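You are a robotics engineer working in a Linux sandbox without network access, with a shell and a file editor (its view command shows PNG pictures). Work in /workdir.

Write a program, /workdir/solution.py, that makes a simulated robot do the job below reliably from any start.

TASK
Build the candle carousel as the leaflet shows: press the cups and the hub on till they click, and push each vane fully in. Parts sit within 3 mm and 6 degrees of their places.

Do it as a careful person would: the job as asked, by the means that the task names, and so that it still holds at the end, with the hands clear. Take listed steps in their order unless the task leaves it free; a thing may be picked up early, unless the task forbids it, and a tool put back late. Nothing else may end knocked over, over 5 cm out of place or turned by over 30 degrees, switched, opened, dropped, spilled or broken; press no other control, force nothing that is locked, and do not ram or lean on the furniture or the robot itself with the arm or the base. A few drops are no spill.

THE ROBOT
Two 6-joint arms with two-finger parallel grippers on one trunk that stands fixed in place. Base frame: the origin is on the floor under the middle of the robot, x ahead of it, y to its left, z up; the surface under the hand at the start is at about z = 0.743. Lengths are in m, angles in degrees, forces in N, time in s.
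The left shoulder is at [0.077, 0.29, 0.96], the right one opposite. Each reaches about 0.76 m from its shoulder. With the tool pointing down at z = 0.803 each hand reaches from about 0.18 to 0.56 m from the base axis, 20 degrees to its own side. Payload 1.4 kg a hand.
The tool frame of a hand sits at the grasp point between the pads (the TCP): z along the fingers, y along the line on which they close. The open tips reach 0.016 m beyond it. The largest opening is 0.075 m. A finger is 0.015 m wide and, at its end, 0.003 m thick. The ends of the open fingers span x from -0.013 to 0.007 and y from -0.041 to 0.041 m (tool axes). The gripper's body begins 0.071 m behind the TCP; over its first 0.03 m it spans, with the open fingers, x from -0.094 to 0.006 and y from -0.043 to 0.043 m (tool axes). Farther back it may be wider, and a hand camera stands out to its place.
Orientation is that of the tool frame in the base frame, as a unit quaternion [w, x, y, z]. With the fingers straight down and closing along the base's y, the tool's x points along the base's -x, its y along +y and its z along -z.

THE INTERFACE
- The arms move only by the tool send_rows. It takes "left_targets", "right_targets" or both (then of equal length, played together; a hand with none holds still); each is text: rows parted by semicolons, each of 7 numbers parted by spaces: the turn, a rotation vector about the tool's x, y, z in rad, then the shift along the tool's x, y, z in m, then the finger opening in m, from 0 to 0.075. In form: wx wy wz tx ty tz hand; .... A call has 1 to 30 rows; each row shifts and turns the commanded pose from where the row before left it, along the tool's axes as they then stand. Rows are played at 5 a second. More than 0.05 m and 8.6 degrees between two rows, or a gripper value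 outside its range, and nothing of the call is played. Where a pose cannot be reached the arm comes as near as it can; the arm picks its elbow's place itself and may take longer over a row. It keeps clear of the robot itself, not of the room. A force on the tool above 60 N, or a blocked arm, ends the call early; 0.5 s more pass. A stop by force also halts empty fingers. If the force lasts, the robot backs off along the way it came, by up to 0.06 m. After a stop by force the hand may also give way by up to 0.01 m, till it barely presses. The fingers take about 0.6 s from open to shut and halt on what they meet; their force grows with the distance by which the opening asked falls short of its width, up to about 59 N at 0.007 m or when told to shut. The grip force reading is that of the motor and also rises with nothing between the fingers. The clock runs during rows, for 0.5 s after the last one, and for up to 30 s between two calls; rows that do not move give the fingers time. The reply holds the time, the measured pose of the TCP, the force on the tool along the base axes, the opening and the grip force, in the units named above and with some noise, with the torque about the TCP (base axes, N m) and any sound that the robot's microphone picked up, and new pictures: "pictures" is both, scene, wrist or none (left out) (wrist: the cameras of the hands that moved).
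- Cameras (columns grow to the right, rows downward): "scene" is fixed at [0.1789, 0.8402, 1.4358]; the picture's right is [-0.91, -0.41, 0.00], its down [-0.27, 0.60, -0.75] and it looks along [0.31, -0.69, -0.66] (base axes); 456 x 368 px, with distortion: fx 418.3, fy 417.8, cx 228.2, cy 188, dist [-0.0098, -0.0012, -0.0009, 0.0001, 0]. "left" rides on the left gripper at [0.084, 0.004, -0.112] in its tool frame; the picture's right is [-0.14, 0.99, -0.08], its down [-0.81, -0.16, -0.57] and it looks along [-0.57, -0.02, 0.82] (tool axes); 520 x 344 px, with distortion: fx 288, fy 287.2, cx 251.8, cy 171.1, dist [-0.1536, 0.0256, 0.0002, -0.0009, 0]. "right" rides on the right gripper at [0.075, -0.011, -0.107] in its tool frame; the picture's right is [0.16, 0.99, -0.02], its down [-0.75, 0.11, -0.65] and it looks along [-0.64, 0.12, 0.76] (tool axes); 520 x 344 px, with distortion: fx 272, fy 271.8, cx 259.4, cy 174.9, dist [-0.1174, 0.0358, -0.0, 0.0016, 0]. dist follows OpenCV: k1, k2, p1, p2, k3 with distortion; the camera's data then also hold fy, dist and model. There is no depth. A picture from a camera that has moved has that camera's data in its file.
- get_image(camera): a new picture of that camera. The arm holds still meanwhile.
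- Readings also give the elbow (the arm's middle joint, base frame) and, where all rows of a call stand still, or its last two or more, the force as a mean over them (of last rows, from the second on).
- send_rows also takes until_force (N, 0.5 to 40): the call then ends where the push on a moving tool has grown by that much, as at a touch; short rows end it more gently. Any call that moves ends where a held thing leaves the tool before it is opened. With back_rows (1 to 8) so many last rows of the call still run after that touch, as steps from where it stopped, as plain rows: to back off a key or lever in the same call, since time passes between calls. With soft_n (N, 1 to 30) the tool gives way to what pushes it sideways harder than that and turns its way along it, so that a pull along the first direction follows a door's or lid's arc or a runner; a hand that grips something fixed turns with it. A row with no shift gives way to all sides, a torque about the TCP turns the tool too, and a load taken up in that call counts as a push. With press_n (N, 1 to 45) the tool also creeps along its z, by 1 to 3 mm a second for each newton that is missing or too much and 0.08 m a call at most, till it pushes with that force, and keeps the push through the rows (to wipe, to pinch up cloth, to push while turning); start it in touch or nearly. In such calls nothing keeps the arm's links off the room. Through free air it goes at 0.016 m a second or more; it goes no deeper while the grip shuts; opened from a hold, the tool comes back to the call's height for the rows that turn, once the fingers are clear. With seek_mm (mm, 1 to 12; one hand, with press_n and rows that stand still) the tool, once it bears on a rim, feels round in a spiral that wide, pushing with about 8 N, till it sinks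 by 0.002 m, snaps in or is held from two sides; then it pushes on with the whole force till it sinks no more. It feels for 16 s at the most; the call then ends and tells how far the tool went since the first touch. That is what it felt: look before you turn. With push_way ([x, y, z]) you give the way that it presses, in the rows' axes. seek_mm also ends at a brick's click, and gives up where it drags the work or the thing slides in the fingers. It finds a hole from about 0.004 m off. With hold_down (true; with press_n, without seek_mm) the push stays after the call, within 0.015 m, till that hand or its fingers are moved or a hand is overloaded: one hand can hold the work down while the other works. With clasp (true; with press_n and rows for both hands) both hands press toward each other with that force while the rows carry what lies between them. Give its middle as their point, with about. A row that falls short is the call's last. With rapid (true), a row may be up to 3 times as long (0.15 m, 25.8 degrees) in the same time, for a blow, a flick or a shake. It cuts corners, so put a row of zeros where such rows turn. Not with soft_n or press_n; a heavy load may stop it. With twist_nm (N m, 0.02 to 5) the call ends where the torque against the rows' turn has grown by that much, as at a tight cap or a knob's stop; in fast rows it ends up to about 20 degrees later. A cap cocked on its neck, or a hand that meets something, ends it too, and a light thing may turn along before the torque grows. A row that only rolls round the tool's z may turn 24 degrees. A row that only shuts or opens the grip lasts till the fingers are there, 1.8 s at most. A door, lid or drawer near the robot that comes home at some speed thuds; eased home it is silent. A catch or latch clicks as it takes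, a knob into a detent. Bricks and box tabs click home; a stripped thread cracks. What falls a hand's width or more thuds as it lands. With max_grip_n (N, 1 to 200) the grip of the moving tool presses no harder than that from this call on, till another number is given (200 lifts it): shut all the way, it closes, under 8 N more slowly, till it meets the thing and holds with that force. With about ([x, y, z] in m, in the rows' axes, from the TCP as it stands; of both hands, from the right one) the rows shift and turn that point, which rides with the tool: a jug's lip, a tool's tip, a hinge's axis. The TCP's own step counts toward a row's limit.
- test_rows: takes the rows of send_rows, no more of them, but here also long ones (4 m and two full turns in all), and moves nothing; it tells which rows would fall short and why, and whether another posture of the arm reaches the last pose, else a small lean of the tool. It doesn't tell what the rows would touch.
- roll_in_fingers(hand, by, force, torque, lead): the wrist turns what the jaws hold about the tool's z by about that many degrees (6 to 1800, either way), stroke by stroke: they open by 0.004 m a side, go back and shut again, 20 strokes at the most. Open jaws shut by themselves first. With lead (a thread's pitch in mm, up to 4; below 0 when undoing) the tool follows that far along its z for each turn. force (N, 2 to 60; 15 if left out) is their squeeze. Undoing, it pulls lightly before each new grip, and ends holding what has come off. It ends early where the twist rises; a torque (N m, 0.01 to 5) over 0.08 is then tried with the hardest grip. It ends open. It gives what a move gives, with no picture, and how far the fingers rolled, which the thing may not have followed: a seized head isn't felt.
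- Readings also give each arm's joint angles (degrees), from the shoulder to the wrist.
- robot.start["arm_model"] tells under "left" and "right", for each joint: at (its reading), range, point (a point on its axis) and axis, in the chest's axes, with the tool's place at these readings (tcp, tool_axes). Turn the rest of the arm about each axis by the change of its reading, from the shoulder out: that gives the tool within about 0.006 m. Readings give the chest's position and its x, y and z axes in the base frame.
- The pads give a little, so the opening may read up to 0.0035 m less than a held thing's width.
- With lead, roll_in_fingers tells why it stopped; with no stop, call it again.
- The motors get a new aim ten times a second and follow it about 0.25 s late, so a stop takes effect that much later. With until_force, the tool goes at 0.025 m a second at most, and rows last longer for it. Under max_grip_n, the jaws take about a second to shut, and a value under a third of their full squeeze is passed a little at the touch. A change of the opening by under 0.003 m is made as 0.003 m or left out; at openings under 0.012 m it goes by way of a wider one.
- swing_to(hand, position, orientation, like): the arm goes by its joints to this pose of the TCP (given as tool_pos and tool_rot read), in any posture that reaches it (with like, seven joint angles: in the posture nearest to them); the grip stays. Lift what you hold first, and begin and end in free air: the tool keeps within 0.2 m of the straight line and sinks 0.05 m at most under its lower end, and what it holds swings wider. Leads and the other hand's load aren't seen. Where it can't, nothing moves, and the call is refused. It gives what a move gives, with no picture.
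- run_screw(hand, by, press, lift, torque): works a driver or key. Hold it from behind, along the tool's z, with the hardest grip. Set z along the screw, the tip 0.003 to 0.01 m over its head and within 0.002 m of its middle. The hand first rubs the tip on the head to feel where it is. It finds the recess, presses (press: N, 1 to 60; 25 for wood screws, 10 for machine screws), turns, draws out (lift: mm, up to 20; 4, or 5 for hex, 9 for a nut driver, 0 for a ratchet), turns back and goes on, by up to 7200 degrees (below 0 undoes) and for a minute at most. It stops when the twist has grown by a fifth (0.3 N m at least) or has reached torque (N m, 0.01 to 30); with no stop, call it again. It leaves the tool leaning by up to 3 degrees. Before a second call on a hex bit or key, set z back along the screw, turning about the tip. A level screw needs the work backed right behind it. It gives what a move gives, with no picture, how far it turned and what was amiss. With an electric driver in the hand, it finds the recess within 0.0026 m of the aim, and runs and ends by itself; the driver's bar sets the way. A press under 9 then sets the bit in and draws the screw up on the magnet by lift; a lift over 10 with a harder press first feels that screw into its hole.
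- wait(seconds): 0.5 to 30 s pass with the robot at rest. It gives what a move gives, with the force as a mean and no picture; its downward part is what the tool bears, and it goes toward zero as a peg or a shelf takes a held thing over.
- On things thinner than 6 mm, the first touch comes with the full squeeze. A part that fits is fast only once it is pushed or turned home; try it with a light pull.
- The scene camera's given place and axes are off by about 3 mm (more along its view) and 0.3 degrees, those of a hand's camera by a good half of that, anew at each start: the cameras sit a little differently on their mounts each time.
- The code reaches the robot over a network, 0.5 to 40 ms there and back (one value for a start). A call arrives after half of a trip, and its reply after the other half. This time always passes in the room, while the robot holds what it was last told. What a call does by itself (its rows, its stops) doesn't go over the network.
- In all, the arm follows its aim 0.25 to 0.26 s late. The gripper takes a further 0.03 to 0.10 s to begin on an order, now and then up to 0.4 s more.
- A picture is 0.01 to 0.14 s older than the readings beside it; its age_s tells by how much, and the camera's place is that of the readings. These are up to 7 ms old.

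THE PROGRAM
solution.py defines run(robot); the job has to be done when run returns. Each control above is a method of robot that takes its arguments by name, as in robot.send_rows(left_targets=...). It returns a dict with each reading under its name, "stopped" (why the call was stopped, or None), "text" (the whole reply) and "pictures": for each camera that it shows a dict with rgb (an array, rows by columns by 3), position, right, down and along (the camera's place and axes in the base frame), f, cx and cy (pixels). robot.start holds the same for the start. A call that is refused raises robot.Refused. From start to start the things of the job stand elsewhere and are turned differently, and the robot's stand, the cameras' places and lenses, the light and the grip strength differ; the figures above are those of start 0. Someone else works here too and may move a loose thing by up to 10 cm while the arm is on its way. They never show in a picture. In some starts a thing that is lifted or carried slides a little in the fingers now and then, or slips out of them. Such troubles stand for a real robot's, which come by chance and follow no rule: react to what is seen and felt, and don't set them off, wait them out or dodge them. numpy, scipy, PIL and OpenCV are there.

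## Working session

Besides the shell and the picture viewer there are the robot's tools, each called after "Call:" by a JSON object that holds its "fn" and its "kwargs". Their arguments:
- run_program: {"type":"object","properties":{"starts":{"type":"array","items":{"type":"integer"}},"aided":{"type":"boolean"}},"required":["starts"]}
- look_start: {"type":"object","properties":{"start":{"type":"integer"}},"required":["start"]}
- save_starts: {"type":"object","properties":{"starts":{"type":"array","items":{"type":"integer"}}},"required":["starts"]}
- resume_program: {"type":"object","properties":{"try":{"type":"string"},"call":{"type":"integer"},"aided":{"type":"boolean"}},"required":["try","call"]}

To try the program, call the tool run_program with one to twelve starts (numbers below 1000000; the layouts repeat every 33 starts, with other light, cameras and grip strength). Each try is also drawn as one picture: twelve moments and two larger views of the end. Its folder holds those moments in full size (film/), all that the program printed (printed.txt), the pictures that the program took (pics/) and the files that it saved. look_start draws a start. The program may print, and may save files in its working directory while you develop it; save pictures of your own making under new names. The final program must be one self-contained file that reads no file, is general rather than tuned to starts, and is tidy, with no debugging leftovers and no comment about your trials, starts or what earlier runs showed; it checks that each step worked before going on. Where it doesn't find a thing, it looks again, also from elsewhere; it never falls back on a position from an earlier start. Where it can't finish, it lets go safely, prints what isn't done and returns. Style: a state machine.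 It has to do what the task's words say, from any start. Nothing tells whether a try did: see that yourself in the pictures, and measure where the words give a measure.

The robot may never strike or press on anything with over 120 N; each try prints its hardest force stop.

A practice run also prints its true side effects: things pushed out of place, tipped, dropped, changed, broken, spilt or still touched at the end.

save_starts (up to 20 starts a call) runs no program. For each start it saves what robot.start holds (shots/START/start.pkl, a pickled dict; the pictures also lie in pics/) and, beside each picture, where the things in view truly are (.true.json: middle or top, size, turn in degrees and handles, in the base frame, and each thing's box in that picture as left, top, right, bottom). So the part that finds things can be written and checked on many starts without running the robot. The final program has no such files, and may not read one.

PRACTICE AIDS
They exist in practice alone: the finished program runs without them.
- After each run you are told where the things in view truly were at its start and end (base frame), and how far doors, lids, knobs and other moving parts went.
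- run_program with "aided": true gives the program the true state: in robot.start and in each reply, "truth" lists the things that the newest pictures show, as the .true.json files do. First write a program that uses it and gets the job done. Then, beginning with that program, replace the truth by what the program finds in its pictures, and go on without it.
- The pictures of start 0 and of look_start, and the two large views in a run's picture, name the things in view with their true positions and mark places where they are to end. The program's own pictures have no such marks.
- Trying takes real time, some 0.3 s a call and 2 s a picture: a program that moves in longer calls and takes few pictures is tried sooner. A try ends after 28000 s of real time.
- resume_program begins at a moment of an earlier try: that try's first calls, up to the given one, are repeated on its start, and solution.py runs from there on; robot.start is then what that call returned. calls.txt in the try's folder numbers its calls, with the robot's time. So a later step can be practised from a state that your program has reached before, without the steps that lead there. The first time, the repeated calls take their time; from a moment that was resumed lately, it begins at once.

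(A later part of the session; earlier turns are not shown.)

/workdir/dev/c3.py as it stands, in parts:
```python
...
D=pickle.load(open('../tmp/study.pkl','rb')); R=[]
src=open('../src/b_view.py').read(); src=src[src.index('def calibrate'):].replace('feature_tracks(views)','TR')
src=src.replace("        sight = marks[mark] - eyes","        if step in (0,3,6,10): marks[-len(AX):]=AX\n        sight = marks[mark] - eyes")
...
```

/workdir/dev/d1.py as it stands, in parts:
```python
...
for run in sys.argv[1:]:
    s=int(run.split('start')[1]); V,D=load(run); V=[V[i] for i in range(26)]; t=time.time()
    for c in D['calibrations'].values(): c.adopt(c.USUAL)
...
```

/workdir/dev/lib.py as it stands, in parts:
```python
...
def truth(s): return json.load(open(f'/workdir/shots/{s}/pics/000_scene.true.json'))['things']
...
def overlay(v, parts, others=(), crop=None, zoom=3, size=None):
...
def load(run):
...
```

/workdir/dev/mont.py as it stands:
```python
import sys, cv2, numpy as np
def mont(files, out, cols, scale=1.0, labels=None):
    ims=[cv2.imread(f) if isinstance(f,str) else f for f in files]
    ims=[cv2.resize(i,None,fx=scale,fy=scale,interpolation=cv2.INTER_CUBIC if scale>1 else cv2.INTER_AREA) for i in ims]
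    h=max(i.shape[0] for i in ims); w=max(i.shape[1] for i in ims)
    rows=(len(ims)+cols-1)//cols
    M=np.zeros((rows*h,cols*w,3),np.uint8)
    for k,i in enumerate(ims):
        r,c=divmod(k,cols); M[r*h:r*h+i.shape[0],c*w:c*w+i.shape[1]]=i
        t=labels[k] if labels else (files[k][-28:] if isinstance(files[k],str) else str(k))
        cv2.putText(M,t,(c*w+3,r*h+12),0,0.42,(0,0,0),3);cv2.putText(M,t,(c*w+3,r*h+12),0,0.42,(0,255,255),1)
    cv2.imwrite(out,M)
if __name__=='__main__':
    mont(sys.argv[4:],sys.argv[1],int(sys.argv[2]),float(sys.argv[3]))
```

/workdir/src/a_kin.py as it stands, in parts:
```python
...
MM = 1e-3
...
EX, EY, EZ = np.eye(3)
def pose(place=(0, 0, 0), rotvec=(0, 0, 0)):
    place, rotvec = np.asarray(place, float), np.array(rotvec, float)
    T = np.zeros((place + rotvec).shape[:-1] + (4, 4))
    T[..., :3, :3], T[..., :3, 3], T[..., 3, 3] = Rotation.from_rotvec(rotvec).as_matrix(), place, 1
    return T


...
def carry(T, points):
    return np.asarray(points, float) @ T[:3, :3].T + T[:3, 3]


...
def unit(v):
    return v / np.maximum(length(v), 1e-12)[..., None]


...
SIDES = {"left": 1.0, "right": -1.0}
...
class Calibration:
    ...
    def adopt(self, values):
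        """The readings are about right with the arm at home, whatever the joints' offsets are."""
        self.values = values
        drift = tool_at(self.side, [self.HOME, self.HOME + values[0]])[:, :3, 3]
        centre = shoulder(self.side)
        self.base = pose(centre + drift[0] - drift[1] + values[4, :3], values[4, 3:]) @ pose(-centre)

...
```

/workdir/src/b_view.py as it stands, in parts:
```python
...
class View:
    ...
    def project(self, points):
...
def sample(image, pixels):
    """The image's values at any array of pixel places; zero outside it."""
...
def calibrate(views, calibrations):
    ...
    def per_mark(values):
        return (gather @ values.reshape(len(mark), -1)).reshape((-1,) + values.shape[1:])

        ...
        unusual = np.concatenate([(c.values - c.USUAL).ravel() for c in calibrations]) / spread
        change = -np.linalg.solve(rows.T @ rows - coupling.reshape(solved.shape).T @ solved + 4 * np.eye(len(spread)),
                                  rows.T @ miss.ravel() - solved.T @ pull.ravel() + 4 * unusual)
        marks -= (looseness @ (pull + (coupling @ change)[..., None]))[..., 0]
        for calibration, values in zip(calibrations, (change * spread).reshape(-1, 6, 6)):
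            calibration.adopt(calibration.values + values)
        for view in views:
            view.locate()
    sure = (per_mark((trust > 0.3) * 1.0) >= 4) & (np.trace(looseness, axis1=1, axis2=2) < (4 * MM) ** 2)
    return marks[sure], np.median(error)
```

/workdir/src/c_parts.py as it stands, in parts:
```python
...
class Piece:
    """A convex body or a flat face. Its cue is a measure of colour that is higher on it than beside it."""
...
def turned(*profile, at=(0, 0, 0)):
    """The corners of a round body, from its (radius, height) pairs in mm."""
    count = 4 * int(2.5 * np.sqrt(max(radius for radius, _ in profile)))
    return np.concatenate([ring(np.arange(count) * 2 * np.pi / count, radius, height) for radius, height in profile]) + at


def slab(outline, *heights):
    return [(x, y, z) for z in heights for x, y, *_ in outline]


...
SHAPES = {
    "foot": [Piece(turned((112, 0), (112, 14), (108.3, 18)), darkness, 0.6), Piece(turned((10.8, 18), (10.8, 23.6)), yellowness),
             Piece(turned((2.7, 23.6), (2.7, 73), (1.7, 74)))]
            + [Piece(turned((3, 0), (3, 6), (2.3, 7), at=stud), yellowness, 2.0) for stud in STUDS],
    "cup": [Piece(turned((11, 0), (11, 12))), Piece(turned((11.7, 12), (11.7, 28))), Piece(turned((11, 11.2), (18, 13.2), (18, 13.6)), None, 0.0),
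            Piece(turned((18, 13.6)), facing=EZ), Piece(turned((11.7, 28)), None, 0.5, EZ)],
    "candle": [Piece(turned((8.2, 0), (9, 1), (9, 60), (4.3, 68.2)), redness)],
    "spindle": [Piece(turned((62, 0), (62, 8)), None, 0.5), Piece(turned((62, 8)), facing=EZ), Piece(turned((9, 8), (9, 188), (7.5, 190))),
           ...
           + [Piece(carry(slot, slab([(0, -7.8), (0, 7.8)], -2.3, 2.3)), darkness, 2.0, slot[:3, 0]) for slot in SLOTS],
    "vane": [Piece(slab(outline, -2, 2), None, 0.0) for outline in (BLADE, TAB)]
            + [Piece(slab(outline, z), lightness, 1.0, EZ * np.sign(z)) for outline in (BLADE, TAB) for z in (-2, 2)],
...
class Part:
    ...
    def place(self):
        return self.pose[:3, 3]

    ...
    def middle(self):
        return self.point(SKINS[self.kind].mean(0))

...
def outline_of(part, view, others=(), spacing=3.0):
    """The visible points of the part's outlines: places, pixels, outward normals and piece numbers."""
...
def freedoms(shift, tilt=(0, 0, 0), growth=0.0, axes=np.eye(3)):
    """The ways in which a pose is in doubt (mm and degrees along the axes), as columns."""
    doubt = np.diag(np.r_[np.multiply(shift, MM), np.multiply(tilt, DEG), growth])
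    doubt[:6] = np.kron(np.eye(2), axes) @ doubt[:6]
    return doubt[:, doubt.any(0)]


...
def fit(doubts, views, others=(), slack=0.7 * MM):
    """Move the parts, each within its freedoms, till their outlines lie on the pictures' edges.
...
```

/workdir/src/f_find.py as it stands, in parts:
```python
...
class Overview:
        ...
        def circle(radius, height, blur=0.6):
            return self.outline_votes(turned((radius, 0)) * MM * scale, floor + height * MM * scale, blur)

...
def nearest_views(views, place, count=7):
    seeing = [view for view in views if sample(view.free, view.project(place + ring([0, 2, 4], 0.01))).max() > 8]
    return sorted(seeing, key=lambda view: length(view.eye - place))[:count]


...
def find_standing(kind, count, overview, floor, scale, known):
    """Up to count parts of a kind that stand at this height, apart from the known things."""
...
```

```bash
cd /workdir/dev && sed -i 's/V=\[V\[i\] for i in range(26)\]/V=[V[i] for i in range(min(len(V),28))]/' d1.py && export OMP_NUM_THREADS=1 OPENBLAS_NUM_THREADS=1 && (python3 d1.py 034_start{43,44,45,46,47,48} > ../tmp/o1.txt & python3 d1.py 034_start{49,50,51,52,53,54} > ../tmp/o2.txt; wait) ; cat ../tmp/o1.txt ../tmp/o2.txt | grep -v misfit | sed 's/0\.//g'; grep -o 'misfit.....' ../tmp/o?.txt | cut -d' ' -f2 | xargs
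```

```text
  foot 83 k 1.009 true 1.009 ['83', '17', '16', '20', '12']
   spindle 93 27 28 25 23;   candle 97 97 97 34 90;   fir 19 70 70 69 18 18 15;   hub 88;   vane 98 98 98 97 98 98 45 41 40 37;   cup 77 74 68 66 50 50 50 49;
   err mean [ 1.92  87 -26] max dev [2.07 2.63 4.33] yaw foot -1 spindle -1 20 4.6s 12.9s
  foot 79 k 982 true 987 ['79', '14', '16', '15', '09']
   spindle 86 21 26 21 22;   candle 96 25 95 96 95;   fir 66 66 65 23 32 12 12;   hub 79;   vane 97 98 97 96 98 96 32 35 34 32;   cup 69 71 51 69 37 52 45 44;
   err mean [-48  2.18 -04] max dev [1.37 1.53 4.12] yaw foot 2 spindle -0 20 4.4s 12.8s
  foot 83 k 983 true 991 ['83', '15', '22', '11', '09']
   spindle 93 29 27 31 29;   candle 98 96 96 97 29;   fir 67 68 73 33 17 19 19;   hub 84;   vane 98 98 97 97 97 97 48 41 51 59;   cup 75 70 77 66 38 65 43 37;
   err mean [-1.7  -91 -73] max dev [1.4  92 1.44] yaw foot 1 spindle -5 20 4.3s 13.1s
  foot 82 k 974 true 982 ['82', '12', '11', '08', '12']
   spindle 92 29 29 28 23;   candle 96 96 97 96 29;   fir 68 69 68 11 14 19 24;   hub 90;   vane 98 98 98 98 98 98 49 50 49 48;   cup 68 63 66 60 47 45 43 59;
   err mean [06 1.03 1.3 ] max dev [2.78 1.06 3.11] yaw foot -2 spindle -0 20 4.4s 12.0s
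  foot 76 k 1.009 true 1.009 ['76', '13', '13', '17', '14']
   spindle 92 24 25 24 24;   candle 90 95 95 94 27;   fir 66 69 68 22 20 16 20;   hub 88;   vane 98 98 98 96 98 97 34 40 45 35;   cup 70 71 70 72 35 43 31 43;
   err mean [1.32 36 58] max dev [1.45 82 2.72] yaw foot -2 spindle 1 20 4.8s 12.2s
  foot 77 k 1.046 true 1.049 ['77', '17', '12', '23', '14']
   spindle 92 25 25 24 25;   candle 95 96 96 97 24;   fir 65 70 68 30 19 17 24;   hub 91;   vane 97 98 98 97 98 98 44 43 40 41;   cup 73 64 78 72 44 60 46 50;
   err mean [ 06  65 -16] max dev [1.28 63 3.46] yaw foot -2 spindle -4 20 4.4s 12.7s
  foot 79 k 1.048 true 1.049 ['79', '15', '23', '18', '23']
   spindle 91 22 23 23 24;   candle 96 91 94 96 22;   fir 72 68 69 14 10 16 20;   hub 90;   vane 97 97 98 97 97 98 46 45 44 41;   cup 76 70 73 65 55 43 41 47;
   err mean [ 22  48 -2.47] max dev [2.14 3.79 3.05] yaw foot 2 spindle 2 20 4.0s 12.8s
  foot 80 k 953 true 960 ['80', '16', '18', '19', '19']
   spindle 86 29 32 28 28;   candle 94 97 95 97 23;   fir 68 67 66 32 24 27 21;   hub 86;   vane 98 98 98 98 98 97 52 49 48 51;   cup 64 61 70 57 41 48 58 46;
   err mean [25 25 1.4 ] max dev [2.54 85 2.9 ] yaw foot -1 spindle 0 20 4.2s 12.9s
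  foot 81 k 1.066 true 1.071 ['81', '20', '18', '13', '23']
   spindle 92 28 23 24 22;   candle 82 89 97 94 22;   fir 72 69 68 24 18 31 21;   hub 88;   vane 98 97 98 97 98 97 44 45 34 41;   cup 71 73 73 74 51 47 48 35;
   err mean [ 24 -09  1.95] max dev [1.66 2.3  2.55] yaw foot 4 spindle -4 20 4.2s 13.0s
  foot 83 k 947 true 951 ['83', '16', '14', '16', '14']
   spindle 93 20 24 27 22;   candle 97 95 97 97 31;   fir 70 69 67 31 19 18;   hub 88;   vane 97 98 98 98 97 95 44 44 47 43;   cup 78 71 77 76 57 42 52 55;
   err mean [-1.4   32  36] max dev [1.41 75 2.5 ] yaw foot 6 spindle 2 20 4.5s 12.4s
  foot 80 k 1.006 true 1.013 ['80', '17', '12', '15', '14']
   spindle 91 26 25 22 23;   candle 96 96 97 97 21;   fir 70 60 69 30 26 15 20;   hub 83;   vane 98 97 96 98 98 97 39 43 42 38;   cup 75 73 69 62 40 59 47 44;
   err mean [-4   33  88] max dev [1.48 92 2.91] yaw foot 1 spindle 3 20 4.9s 12.3s
  foot 83 k 950 true 955 ['83', '17', '23', '23', '15']
   spindle 94 24 24 20 24;   candle 97 94 93 95 31;   fir 70 71 68 34 18 17 25;   hub 87;   vane 98 98 98 98 98 97 32 28 34 32;   cup 77 74 74 64 54 59 38 34;
   err mean [76 1.05 1.39] max dev [88 1.03 2.09] yaw foot -4 spindle 0 20 4.3s 12.5s
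0.83 0.76 0.66 0.73 0.76 0.65 0.86 0.68 0.67 0.68 0.74 0.66
```

```bash
cd /workdir/dev && cat >> lib.py <<'E'
def scene(run):
    s = int(run.split('start')[1]); V, D = load(run); S = pickle.load(open(f'/workdir/tmp/scene{s}.pkl', 'rb'))
    for k in SIDES: D['calibrations'][k].adopt(S['cals'][k])
    return [V[i] for i in range(min(len(V), 28))], [Part(*p) for p in S['parts']], S
E
cat > q.py <<'E'
from lib import *
ims=[];L=[]
for run in ('034_start45','034_start46','034_start50','034_start54'):
    V,P,S=scene(run); O=Overview(V); find_standing('cup',4,O,P[0].place[2],P[0].scale,P[:16])
    for sc,p in find_standing.found[:7]:
        vs=nearest_views(V,p.middle()); 
        for v in vs[:2]:
            c=np.round(v.project(p.middle())).astype(int); im=cv2.getRectSubPix(v.rgb,(50,50),(float(c[0]),float(c[1]))); ims.append(im[::-1,::-1,::-1].copy()); L.append('%.2f'%sc)
mont(ims,'../tmp/a.png',14,2.2,L)
E
python3 q.py
```

```text
(no output)
```

View /workdir/tmp/a.png

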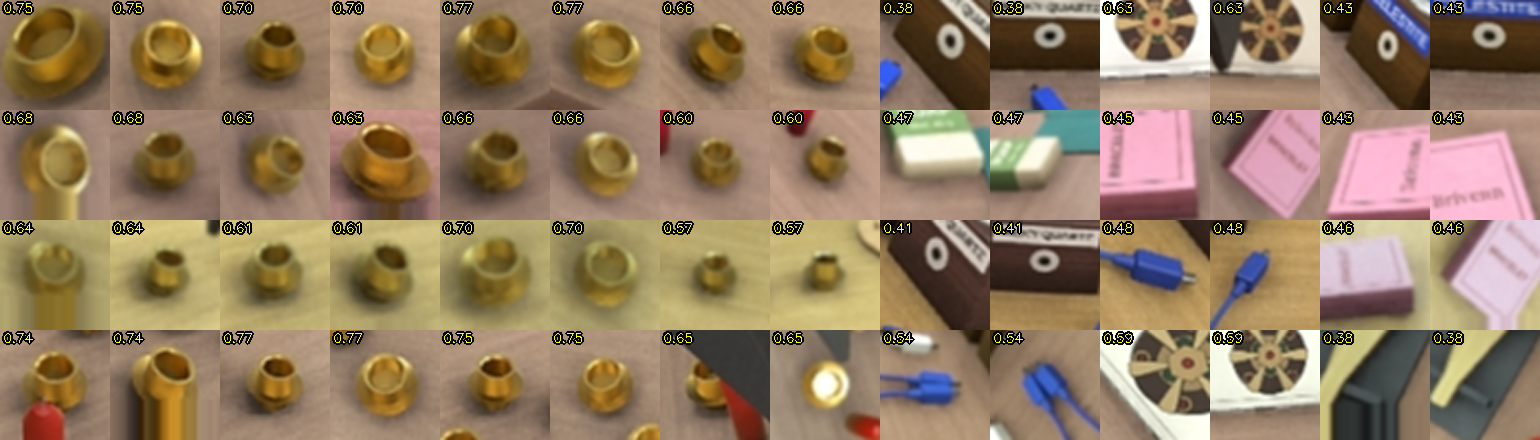

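```bash
cd /workdir && python3 - <<'E'
s=open('src/c_parts.py').read()
a=s.index('    "cup": ['); b=s.index('    "candle":')
s=s[:a]+'''    "cup": [Piece(turned((11, 0), (11, 12)), yellowness), Piece(turned((11.7, 12), (11.7, 28)), yellowness),
            Piece(turned((11, 11.2), (18, 13.2), (18, 13.6)), None, 0.0), Piece(turned((18, 13.6)), yellowness, 1.0, EZ),
            Piece(turned((11.7, 28)), None, 0.3, EZ)],
'''+s[b:]
open('src/c_parts.py','w').write(s)
E
cd dev; cat > q.py <<'E'
from lib import *
for run in sys.argv[1:]:
    V,P,S=scene(run); O=Overview(V); find_standing('cup',4,O,P[0].place[2],P[0].scale,P[:16])
    print(run,' '.join('%.2f'%x for x,_ in find_standing.found), np.array([p.place[2]-P[0].place[2] for _,p in find_standing.found[:4]])*1000)
E
export OMP_NUM_THREADS=1 OPENBLAS_NUM_THREADS=1; python3 q.py 034_start{43,44,45,46,47,48} 012_start{0,1,2,3} & python3 q.py 034_start{49,50,51,52,53,54} 012_start{5,6,8,9}; wait; grep -E "hover|relax|free" ../runs/032_start1/dev.txt | cut -c1-110 | head -20
```

```text
034_start43 0.72 0.73 0.67 0.62 0.27 0.17 0.25 0.18 [-4.78 -4.25 -1.83 -2.04]
034_start44 0.68 0.70 0.59 0.69 0.11 0.36 0.10 0.27 [-4.36 -2.71 -3.01 -3.59]
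034_start45 0.73 0.70 0.77 0.62 0.29 0.43 0.23 0.13 [-1.29 -1.95 -1.52 -1.71]
034_start46 0.67 0.63 0.66 0.64 0.24 0.13 0.10 0.35 [-3.41 -2.09 -3.13 -1.68]
034_start47 0.69 0.71 0.67 0.67 0.24 0.13 0.24 0.12 [-3.14 -2.5  -3.83 -2.2 ]
034_start48 0.69 0.66 0.75 0.70 0.26 0.39 0.21 0.11 [-4.5  -2.93 -1.8  -2.45]
012_start0 0.63 0.67 0.64 0.59 0.26 0.11 0.09 0.19 [-3.56 -3.47 -3.6  -3.24]
012_start1 0.54 0.67 0.67 0.55 0.16 0.32 0.23 0.13 [-3.65 -3.56 -4.22 -3.83]
012_start2 0.70 0.71 0.64 0.66 0.23 0.25 0.36 0.15 [-3.94 -4.5  -3.93 -2.83]
012_start3 0.63 0.67 0.65 0.59 0.19 0.30 0.11 0.18 [-3.31 -2.52 -2.36 -1.71]
034_start49 0.74 0.69 0.70 0.57 0.31 0.11 0.14 0.13 [-3.59 -1.01 -3.63 -1.54]
034_start50 0.66 0.65 0.69 0.62 0.20 0.10 0.17 0.36 [-3.95 -3.8  -3.83 -2.42]
034_start51 0.70 0.71 0.72 0.73 0.16 0.11 0.12 0.18 [-0.51 -3.17 -1.45 -3.39]
034_start52 0.73 0.68 0.71 0.71 0.37 0.30 0.12 0.36 [-2.92 -3.52 -2.37 -2.06]
034_start53 0.74 0.74 0.70 0.62 0.19 0.40 0.42 0.22 [-3.02 -3.4  -3.45 -2.01]
034_start54 0.73 0.75 0.70 0.67 0.16 0.38 0.10 0.23 [-1.23 -1.47 -1.83 -3.2 ]
012_start5 0.52 0.60 0.58 0.60 0.11 0.38 0.11 0.22 [-4.54 -4.16 -4.78 -3.83]
012_start6 0.72 0.66 0.68 0.73 0.09 0.24 0.30 0.29 [-3.6  -4.94 -3.4  -1.31]
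012_start8 0.54 0.58 0.56 0.43 0.19 0.15 0.12 0.10 [-0.2  -4.47 -4.12 -2.57]
012_start9 0.80 0.73 0.68 0.72 0.31 0.33 0.15 0.26 [-2.53 -2.5  -0.97 -1.69]
  hover 10 [0.72 0.53] [ 0.86 -0.23 15.34] tilt [-0.1   0.03]
  hover 12 [0.7  0.53] [ 0.22  0.51 11.56] tilt [ 0.04 -0.49]
    relax [-2.9  1.5  2.8] F [ 1.8 -0.4  1.1]  | cup [536  92 763 795] t5 y-80.0 | foot [456  50 742 816] t0 y
    free [0.65 0.58] 14 [ 0.2 -0.5  5.2] F [ 2.9 -1.1 -0.1]  | cup [537  91 765 794] t1 y-80.0 | foot [456  50
  hover 21 [0.72 0.72] [-1.08  2.48 13.44] tilt [0.79 1.22]
  hover 23 [0.7  0.72] [ 0.47 -0.52 10.96] tilt [ 0.25 -0.54]
    relax [ 0.5 -0.9  1.1] F [ 0.1  0.2 -0.1]  | cup [537  91 765 794] t1 y-80.0 | foot [456  50 742 816] t0 y
    free [0.68 0.73] 25 [ 1.3  0.5 -0.4] F [ 2.1  2.8 -0.1]  | cup [537  91 765 794] t1 y-80.0 | foot [456  50
  hover 32 [0.65 0.64] [ 0.39  3.06 12.33] tilt [ 0.31 -0.09]
  hover 34 [0.7  0.64] [ 2.37  2.35 12.86] tilt [0.49 0.36]
    free [0.4 0.3 7.5] F [ 0.3  0.6 -0.8]  | cup [537  91 765 794] t1 y-80.0 | foot [456  50 742 816] t0 y-108
    relax [-15.  -16.3 -12.6] F [1.4 1.1 0.6]  | cup [537  91 765 794] t1 y-80.0 | foot [456  50 742 816] t0 y
    free [0.21 0.63] 36 [-4.6 -0.4 10.1] F [-0.   0.2 -0.9]  | cup [537  91 765 794] t1 y-80.0 | foot [456  50
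```

```bash
cd /workdir/dev; cat > q.py <<'E'
from lib import *
for s in [0,1,2,3,5,6,8,9]+list(range(43,55)):
    S=pickle.load(open(f'../tmp/scene{s}.pkl','rb')); P=[Part(*p) for p in S['parts']]; T=truth(s%33); z=T[0]['foot_top_z'][0]; m=S['marks']
    m=m[(abs(m[:,2]-z)<.006)&(abs(m[:,1])<.6)&(m[:,0]<.8)]
    print(s,' '.join('%s %4.1f'%(k,1000*(np.mean([p.place[2]-(.014*p.scale+.002)*(k=='vane') for p in P if p.kind==k])-z)) for k in SHAPES),'marks',len(m),len(S['marks']),'%.1f'%(1000*(np.median(m[:,2])-z)))
E
python3 q.py
```

```text
0 foot  0.6 cup -1.9 candle -1.9 spindle  1.2 fir  0.4 hub  0.8 vane -0.2 marks 8 280 3.1
1 foot -1.6 cup -4.7 candle -3.8 spindle -2.7 fir -2.3 hub -1.1 vane -2.1 marks 14 373 2.7
2 foot  2.8 cup -0.1 candle  0.4 spindle  3.0 fir  2.6 hub  3.3 vane  1.6 marks 6 281 1.3
3 foot  0.2 cup -1.7 candle -1.6 spindle -0.2 fir  0.0 hub -0.1 vane -0.6 marks 1 285 -3.9
5 foot -0.7 cup -2.6 candle -1.3 spindle -1.1 fir -0.5 hub  0.3 vane  0.4 marks 7 176 2.0
6 foot  1.7 cup -0.3 candle -0.5 spindle  2.4 fir  0.3 hub  1.3 vane  1.0 marks 8 272 1.5
8 foot -1.2 cup -3.4 candle -2.9 spindle -2.2 fir -0.8 hub -1.2 vane -1.3 marks 6 325 3.1
9 foot -0.7 cup -1.9 candle -1.9 spindle -0.5 fir -0.9 hub -0.8 vane -0.7 marks 9 255 4.2
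43 foot  0.5 cup -2.1 candle -2.0 spindle  2.8 fir  2.7 hub -1.0 vane  0.2 marks 2 229 2.7
44 foot  0.7 cup -2.1 candle -1.9 spindle -0.2 fir  0.8 hub  1.2 vane  0.6 marks 10 371 2.3
45 foot  0.0 cup -1.7 candle -1.3 spindle -0.9 fir  0.2 hub  0.8 vane -1.5 marks 6 287 0.8
46 foot  2.0 cup -0.9 candle  0.4 spindle  3.0 fir  2.3 hub  2.5 vane  1.8 marks 11 342 1.9
47 foot  0.7 cup -2.2 candle -1.1 spindle  1.2 fir  1.8 hub  0.6 vane  1.3 marks 8 283 3.6
48 foot  0.8 cup -2.3 candle -0.7 spindle  0.8 fir  0.9 hub  0.7 vane -0.6 marks 7 343 2.7
49 foot -0.5 cup -2.3 candle -2.6 spindle  0.4 fir -0.9 hub -1.0 vane -3.3 marks 5 305 4.7
50 foot  3.2 cup  0.1 candle  1.0 spindle  4.0 fir  2.6 hub  3.7 vane  2.9 marks 12 349 3.1
51 foot  2.4 cup  0.7 candle  1.7 spindle  3.5 fir  3.5 hub  2.7 vane  0.6 marks 6 297 4.0
52 foot  1.8 cup -1.1 candle  0.1 spindle  2.2 fir  1.6 hub  1.9 vane -0.6 marks 6 357 1.2
53 foot  1.5 cup -1.3 candle -0.8 spindle  2.0 fir  1.3 hub  2.7 vane  1.9 marks 7 335 2.3
54 foot  1.7 cup  0.2 candle  0.6 spindle  1.9 fir  2.2 hub  2.5 vane  3.2 marks 11 318 1.7
```

```bash
cd /workdir/dev; grep -E "hover" ../runs/032_start9/dev.txt | cut -c1-40 | xargs; cat > q.py <<'E'
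from lib import *
ims=[]
for run,ids in (('032_start9',None),('032_start2',None)):
    V,D=load(run); P=[Part(*p) for p in D['parts']]; foot=P[0]
    n=[int(l.split()[1]) for l in open(f'../runs/{run}/dev.txt') if 'hover' in l][1::2]
    for i in n[:2]:
        vs=[V[i],V[i+1]]; c=carry(vs[0].tool,(0.003,0,0.014)); cup=Part('cup',pose(c-EZ*.021),foot.scale)
        s=fit({cup:freedoms((3,3,3),(1,1,0)),foot:freedoms((2,2,2),(0,0,2))},vs,[],1.5*MM); print(s)
        for v in vs:
            ims.append(overlay(v,[cup,foot],crop=14,zoom=6,size=(400,400))); 
            a=overlay(v,[cup],crop=14,zoom=6); px=outline_of(cup,v,[cup])[1]; lo=np.maximum(px.min(0)-14,0).astype(int); hi=(px.max(0)+14).astype(int)
            ims.append(cv2.resize(v.rgb[lo[1]:hi[1],lo[0]:hi[0],::-1][::-1,::-1],ims[-1].shape[1::-1],interpolation=cv2.INTER_CUBIC))
mont(ims,'../tmp/a.png',4,1)
E
python3 q.py
```

```text
hover 10 [0.66 0.7 ] [ 0.55 2.48 12.5 hover 12 [0.69 0.7 ] [-2.13 0.8 9.8
[np.float64(0.6222181720132848), np.float64(0.6962304781266809)]
[np.float64(0.64243083987326), np.float64(0.7586019950500092)]
[np.float64(0.6028814316875644), np.float64(0.609591180562179)]
```

View /workdir/tmp/a.png

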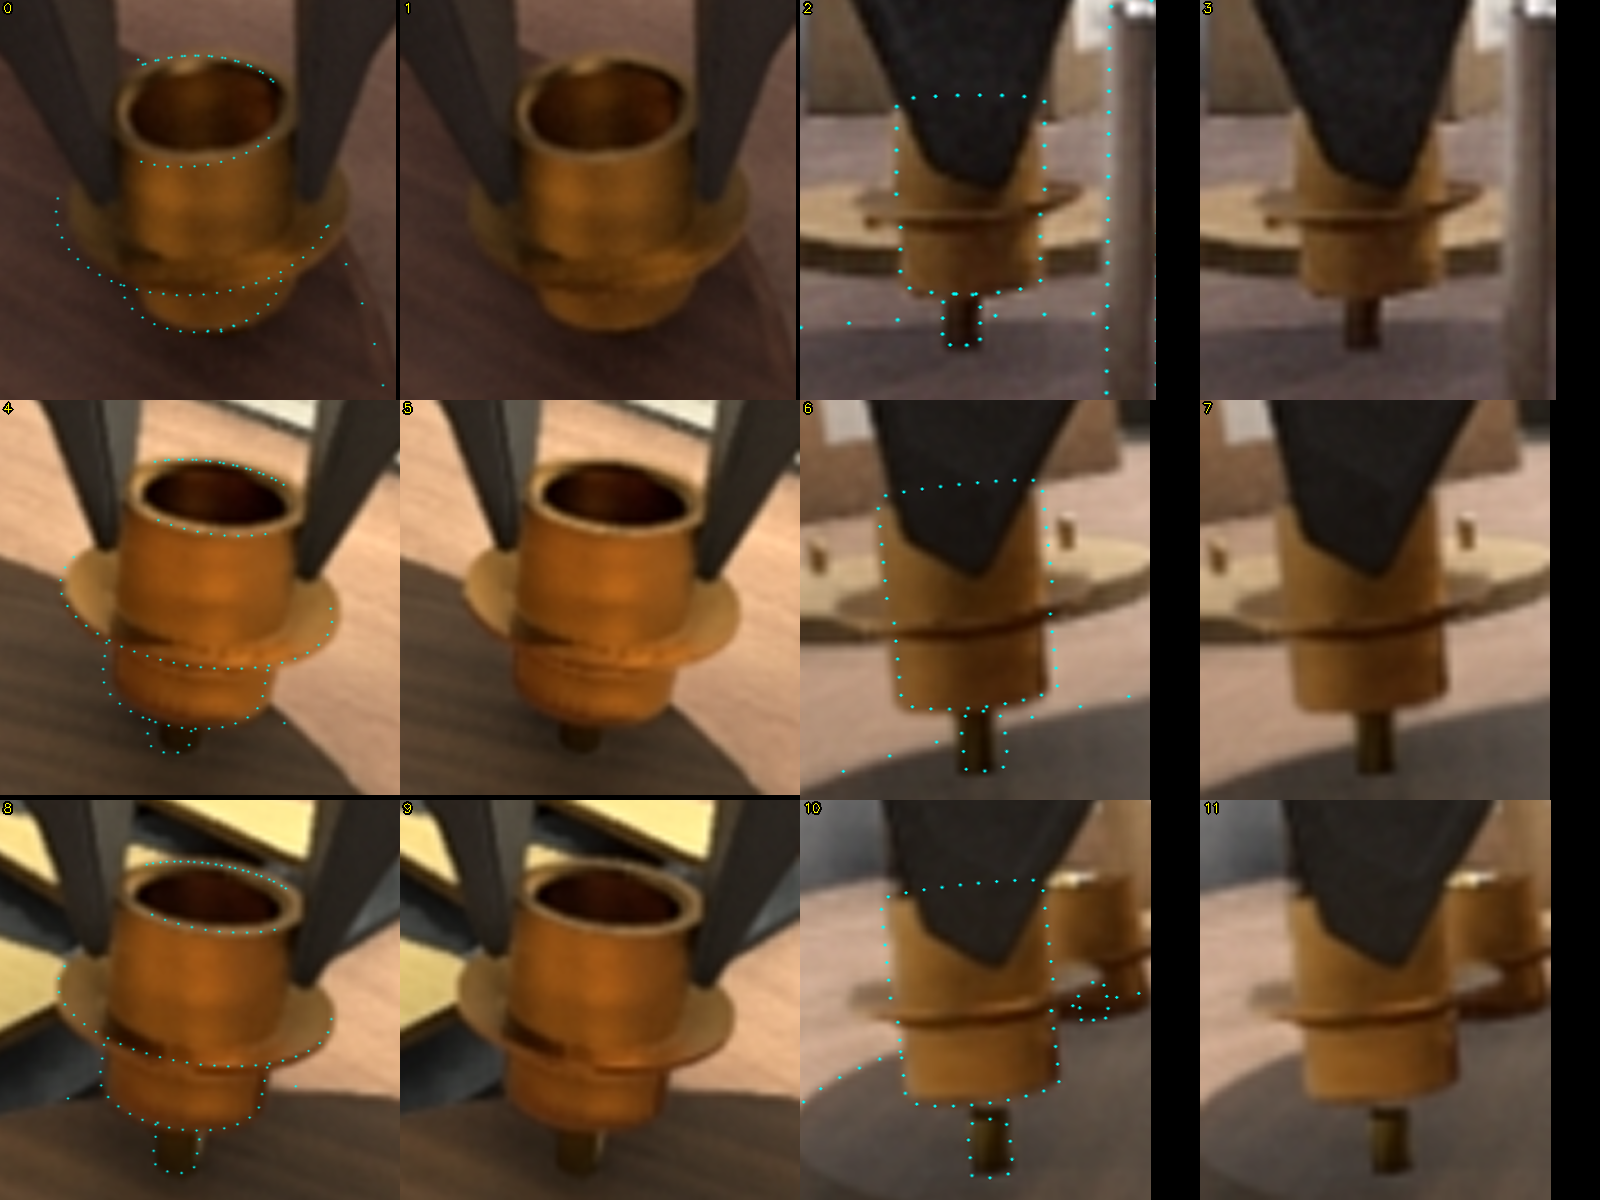

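```bash
cd /workdir/dev; cat > q.py <<'E'
from lib import *
y=yellowness
M=dict(
a=[Piece(turned((11,0),(11,12)),y,.7),Piece(turned((11.5,13.4),(11.5,28)),y),Piece(turned((18,12.2),(18,13.2)),y),Piece(turned((9.7,28)),darkness,.5,EZ)],
b=[Piece(turned((11,0),(11,12)),y,.7),Piece(turned((11.5,13.4),(11.5,28)),None,.7),Piece(turned((18,12.2),(18,13.2)),y),Piece(turned((9.7,28)),darkness,.7,EZ)],
c=[Piece(turned((11,0),(11,12)),y,.7),Piece(turned((11.5,13.4),(11.5,27.5)),y),Piece(turned((18,11.6),(18,12.8)),y),Piece(turned((9.7,27.5)),darkness,1,EZ)],
d=[Piece(turned((11,0),(11,12)),None,.7),Piece(turned((11.5,13.4),(11.5,28)),None),Piece(turned((18,12.2),(18,13.2)),None),Piece(turned((9.7,28)),darkness,1,EZ)])
R={m:[] for m in sys.argv[1]}
for run in ['034_start%d'%s for s in (43,45,46,50,53)]+['012_start%d'%s for s in (1,5,8)]:
    V,P,S=scene(run); O=Overview(V)
    for m in R:
        SHAPES['cup']=M[m]; find_standing('cup',4,O,P[0].place[2],P[0].scale,P[:16]); F=find_standing.found
        R[m].append((min(x for x,_ in F[:4]),max(x for x,_ in F[4:]),np.mean([p.place[2]-P[0].place[2] for _,p in F[:4]])*1000))
for m in R: print(m); print(np.array(R[m]).T)
E
export OMP_NUM_THREADS=1 OPENBLAS_NUM_THREADS=1; python3 q.py ab > ../tmp/o1.txt & python3 q.py cd; wait; cat ../tmp/o1.txt
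```

```text
c
[[ 0.63  0.68  0.62  0.62  0.69  0.55  0.54  0.46]
 [ 0.26  0.38  0.34  0.3   0.4   0.27  0.37  0.16]
 [-1.37 -0.59 -0.81 -2.04 -1.72 -2.69 -2.23 -2.3 ]]
d
[[ 0.67  0.7   0.63  0.63  0.7   0.59  0.68  0.59]
 [ 0.45  0.52  0.52  0.47  0.49  0.47  0.43  0.44]
 [-1.09 -0.87 -1.16 -2.26 -2.17 -2.75 -1.38 -1.24]]
a
[[ 0.62  0.66  0.61  0.62  0.65  0.54  0.53  0.44]
 [ 0.24  0.4   0.34  0.31  0.42  0.29  0.37  0.15]
 [-2.28 -1.09 -1.73 -2.83 -2.09 -3.23 -3.33 -3.1 ]]
b
[[ 0.68  0.69  0.63  0.65  0.69  0.57  0.59  0.48]
 [ 0.35  0.46  0.38  0.38  0.43  0.33  0.39  0.28]
 [-0.91 -0.42 -0.85 -2.14 -1.75 -2.41 -2.06 -2.01]]
```

```bash
cd /workdir && python3 - <<'E'
s=open('src/c_parts.py').read()
a=s.index('    "cup": ['); b=s.index('    "candle":')
s=s[:a]+'''    "cup": [Piece(turned((11, 0), (11, 12)), yellowness, 0.7), Piece(turned((18, 12), (18, 13)), yellowness),
            Piece(turned((11.5, 13), (11.5, 28)), None, 0.7), Piece(turned((9.7, 28)), darkness, 0.7, EZ)],
'''+s[b:]
s=s.replace('turned((3, 0), (3, 6), (2.3, 7), at=stud)','turned((2.7, 0), (2.7, 6), (2.1, 7), at=stud)')
s=s.replace('[Piece(slab(outline, -2, 2), None, 0.0) for outline','[Piece(slab(outline, -2, 2), None, 0.5) for outline')
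open('src/c_parts.py','w').write(s)
s=open('src/b_view.py').read()
s=s.replace('''sure = (per_mark((trust > 0.3) * 1.0) >= 4) & (np.trace(looseness, axis1=1, axis2=2) < (4 * MM) ** 2)''','''sure = (per_mark((trust > 0.3) * 1.0) >= 3) & (np.trace(looseness, axis1=1, axis2=2) < (8 * MM) ** 2)''')
open('src/b_view.py','w').write(s)
E
cd dev; export OMP_NUM_THREADS=1 OPENBLAS_NUM_THREADS=1; (python3 d1.py 034_start{43,44,45,46,47,48} 012_start{0,1,2,3} > ../tmp/o1.txt & python3 d1.py 034_start{49,50,51,52,53,54} 012_start{5,6,8,9} > ../tmp/o2.txt; wait); cat ../tmp/o[12].txt | grep -c ' 20 '
cat > q.py <<'E'
from lib import *
ims=[]
for run in sys.argv[1:]:
    V,P,S=scene(run); X,Y=np.meshgrid(np.arange(.95,.1,-.002),np.arange(.76,-.76,-.002),indexing='ij'); G=np.dstack([X,Y,X*0+P[0].place[2]]); acc=0;W=1e-9
    for v in V:
        px=v.project(G); w=(sample(v.free,px)>7)*(unit(v.eye-G)[...,2]**6); acc=acc+sample(v.colour,px)*w[...,None]; W=W+w
    im=(acc/W[...,None]).astype(np.uint8)[...,::-1].copy()
    for m in S['marks']:
        h=m[2]-P[0].place[2]
        if h>-.01: cv2.circle(im,(int((.76-m[1])*500),int((.95-m[0])*500)),2,(255,0,0) if h<.012 else (0,255,0) if h<.08 else (0,0,255),-1)
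    ims.append(im)
mont(ims,'../tmp/a.png',2,1,sys.argv[1:])
E
python3 q.py 034_start{46,47,53} 012_start{5,8,0}
```

```text
20
```

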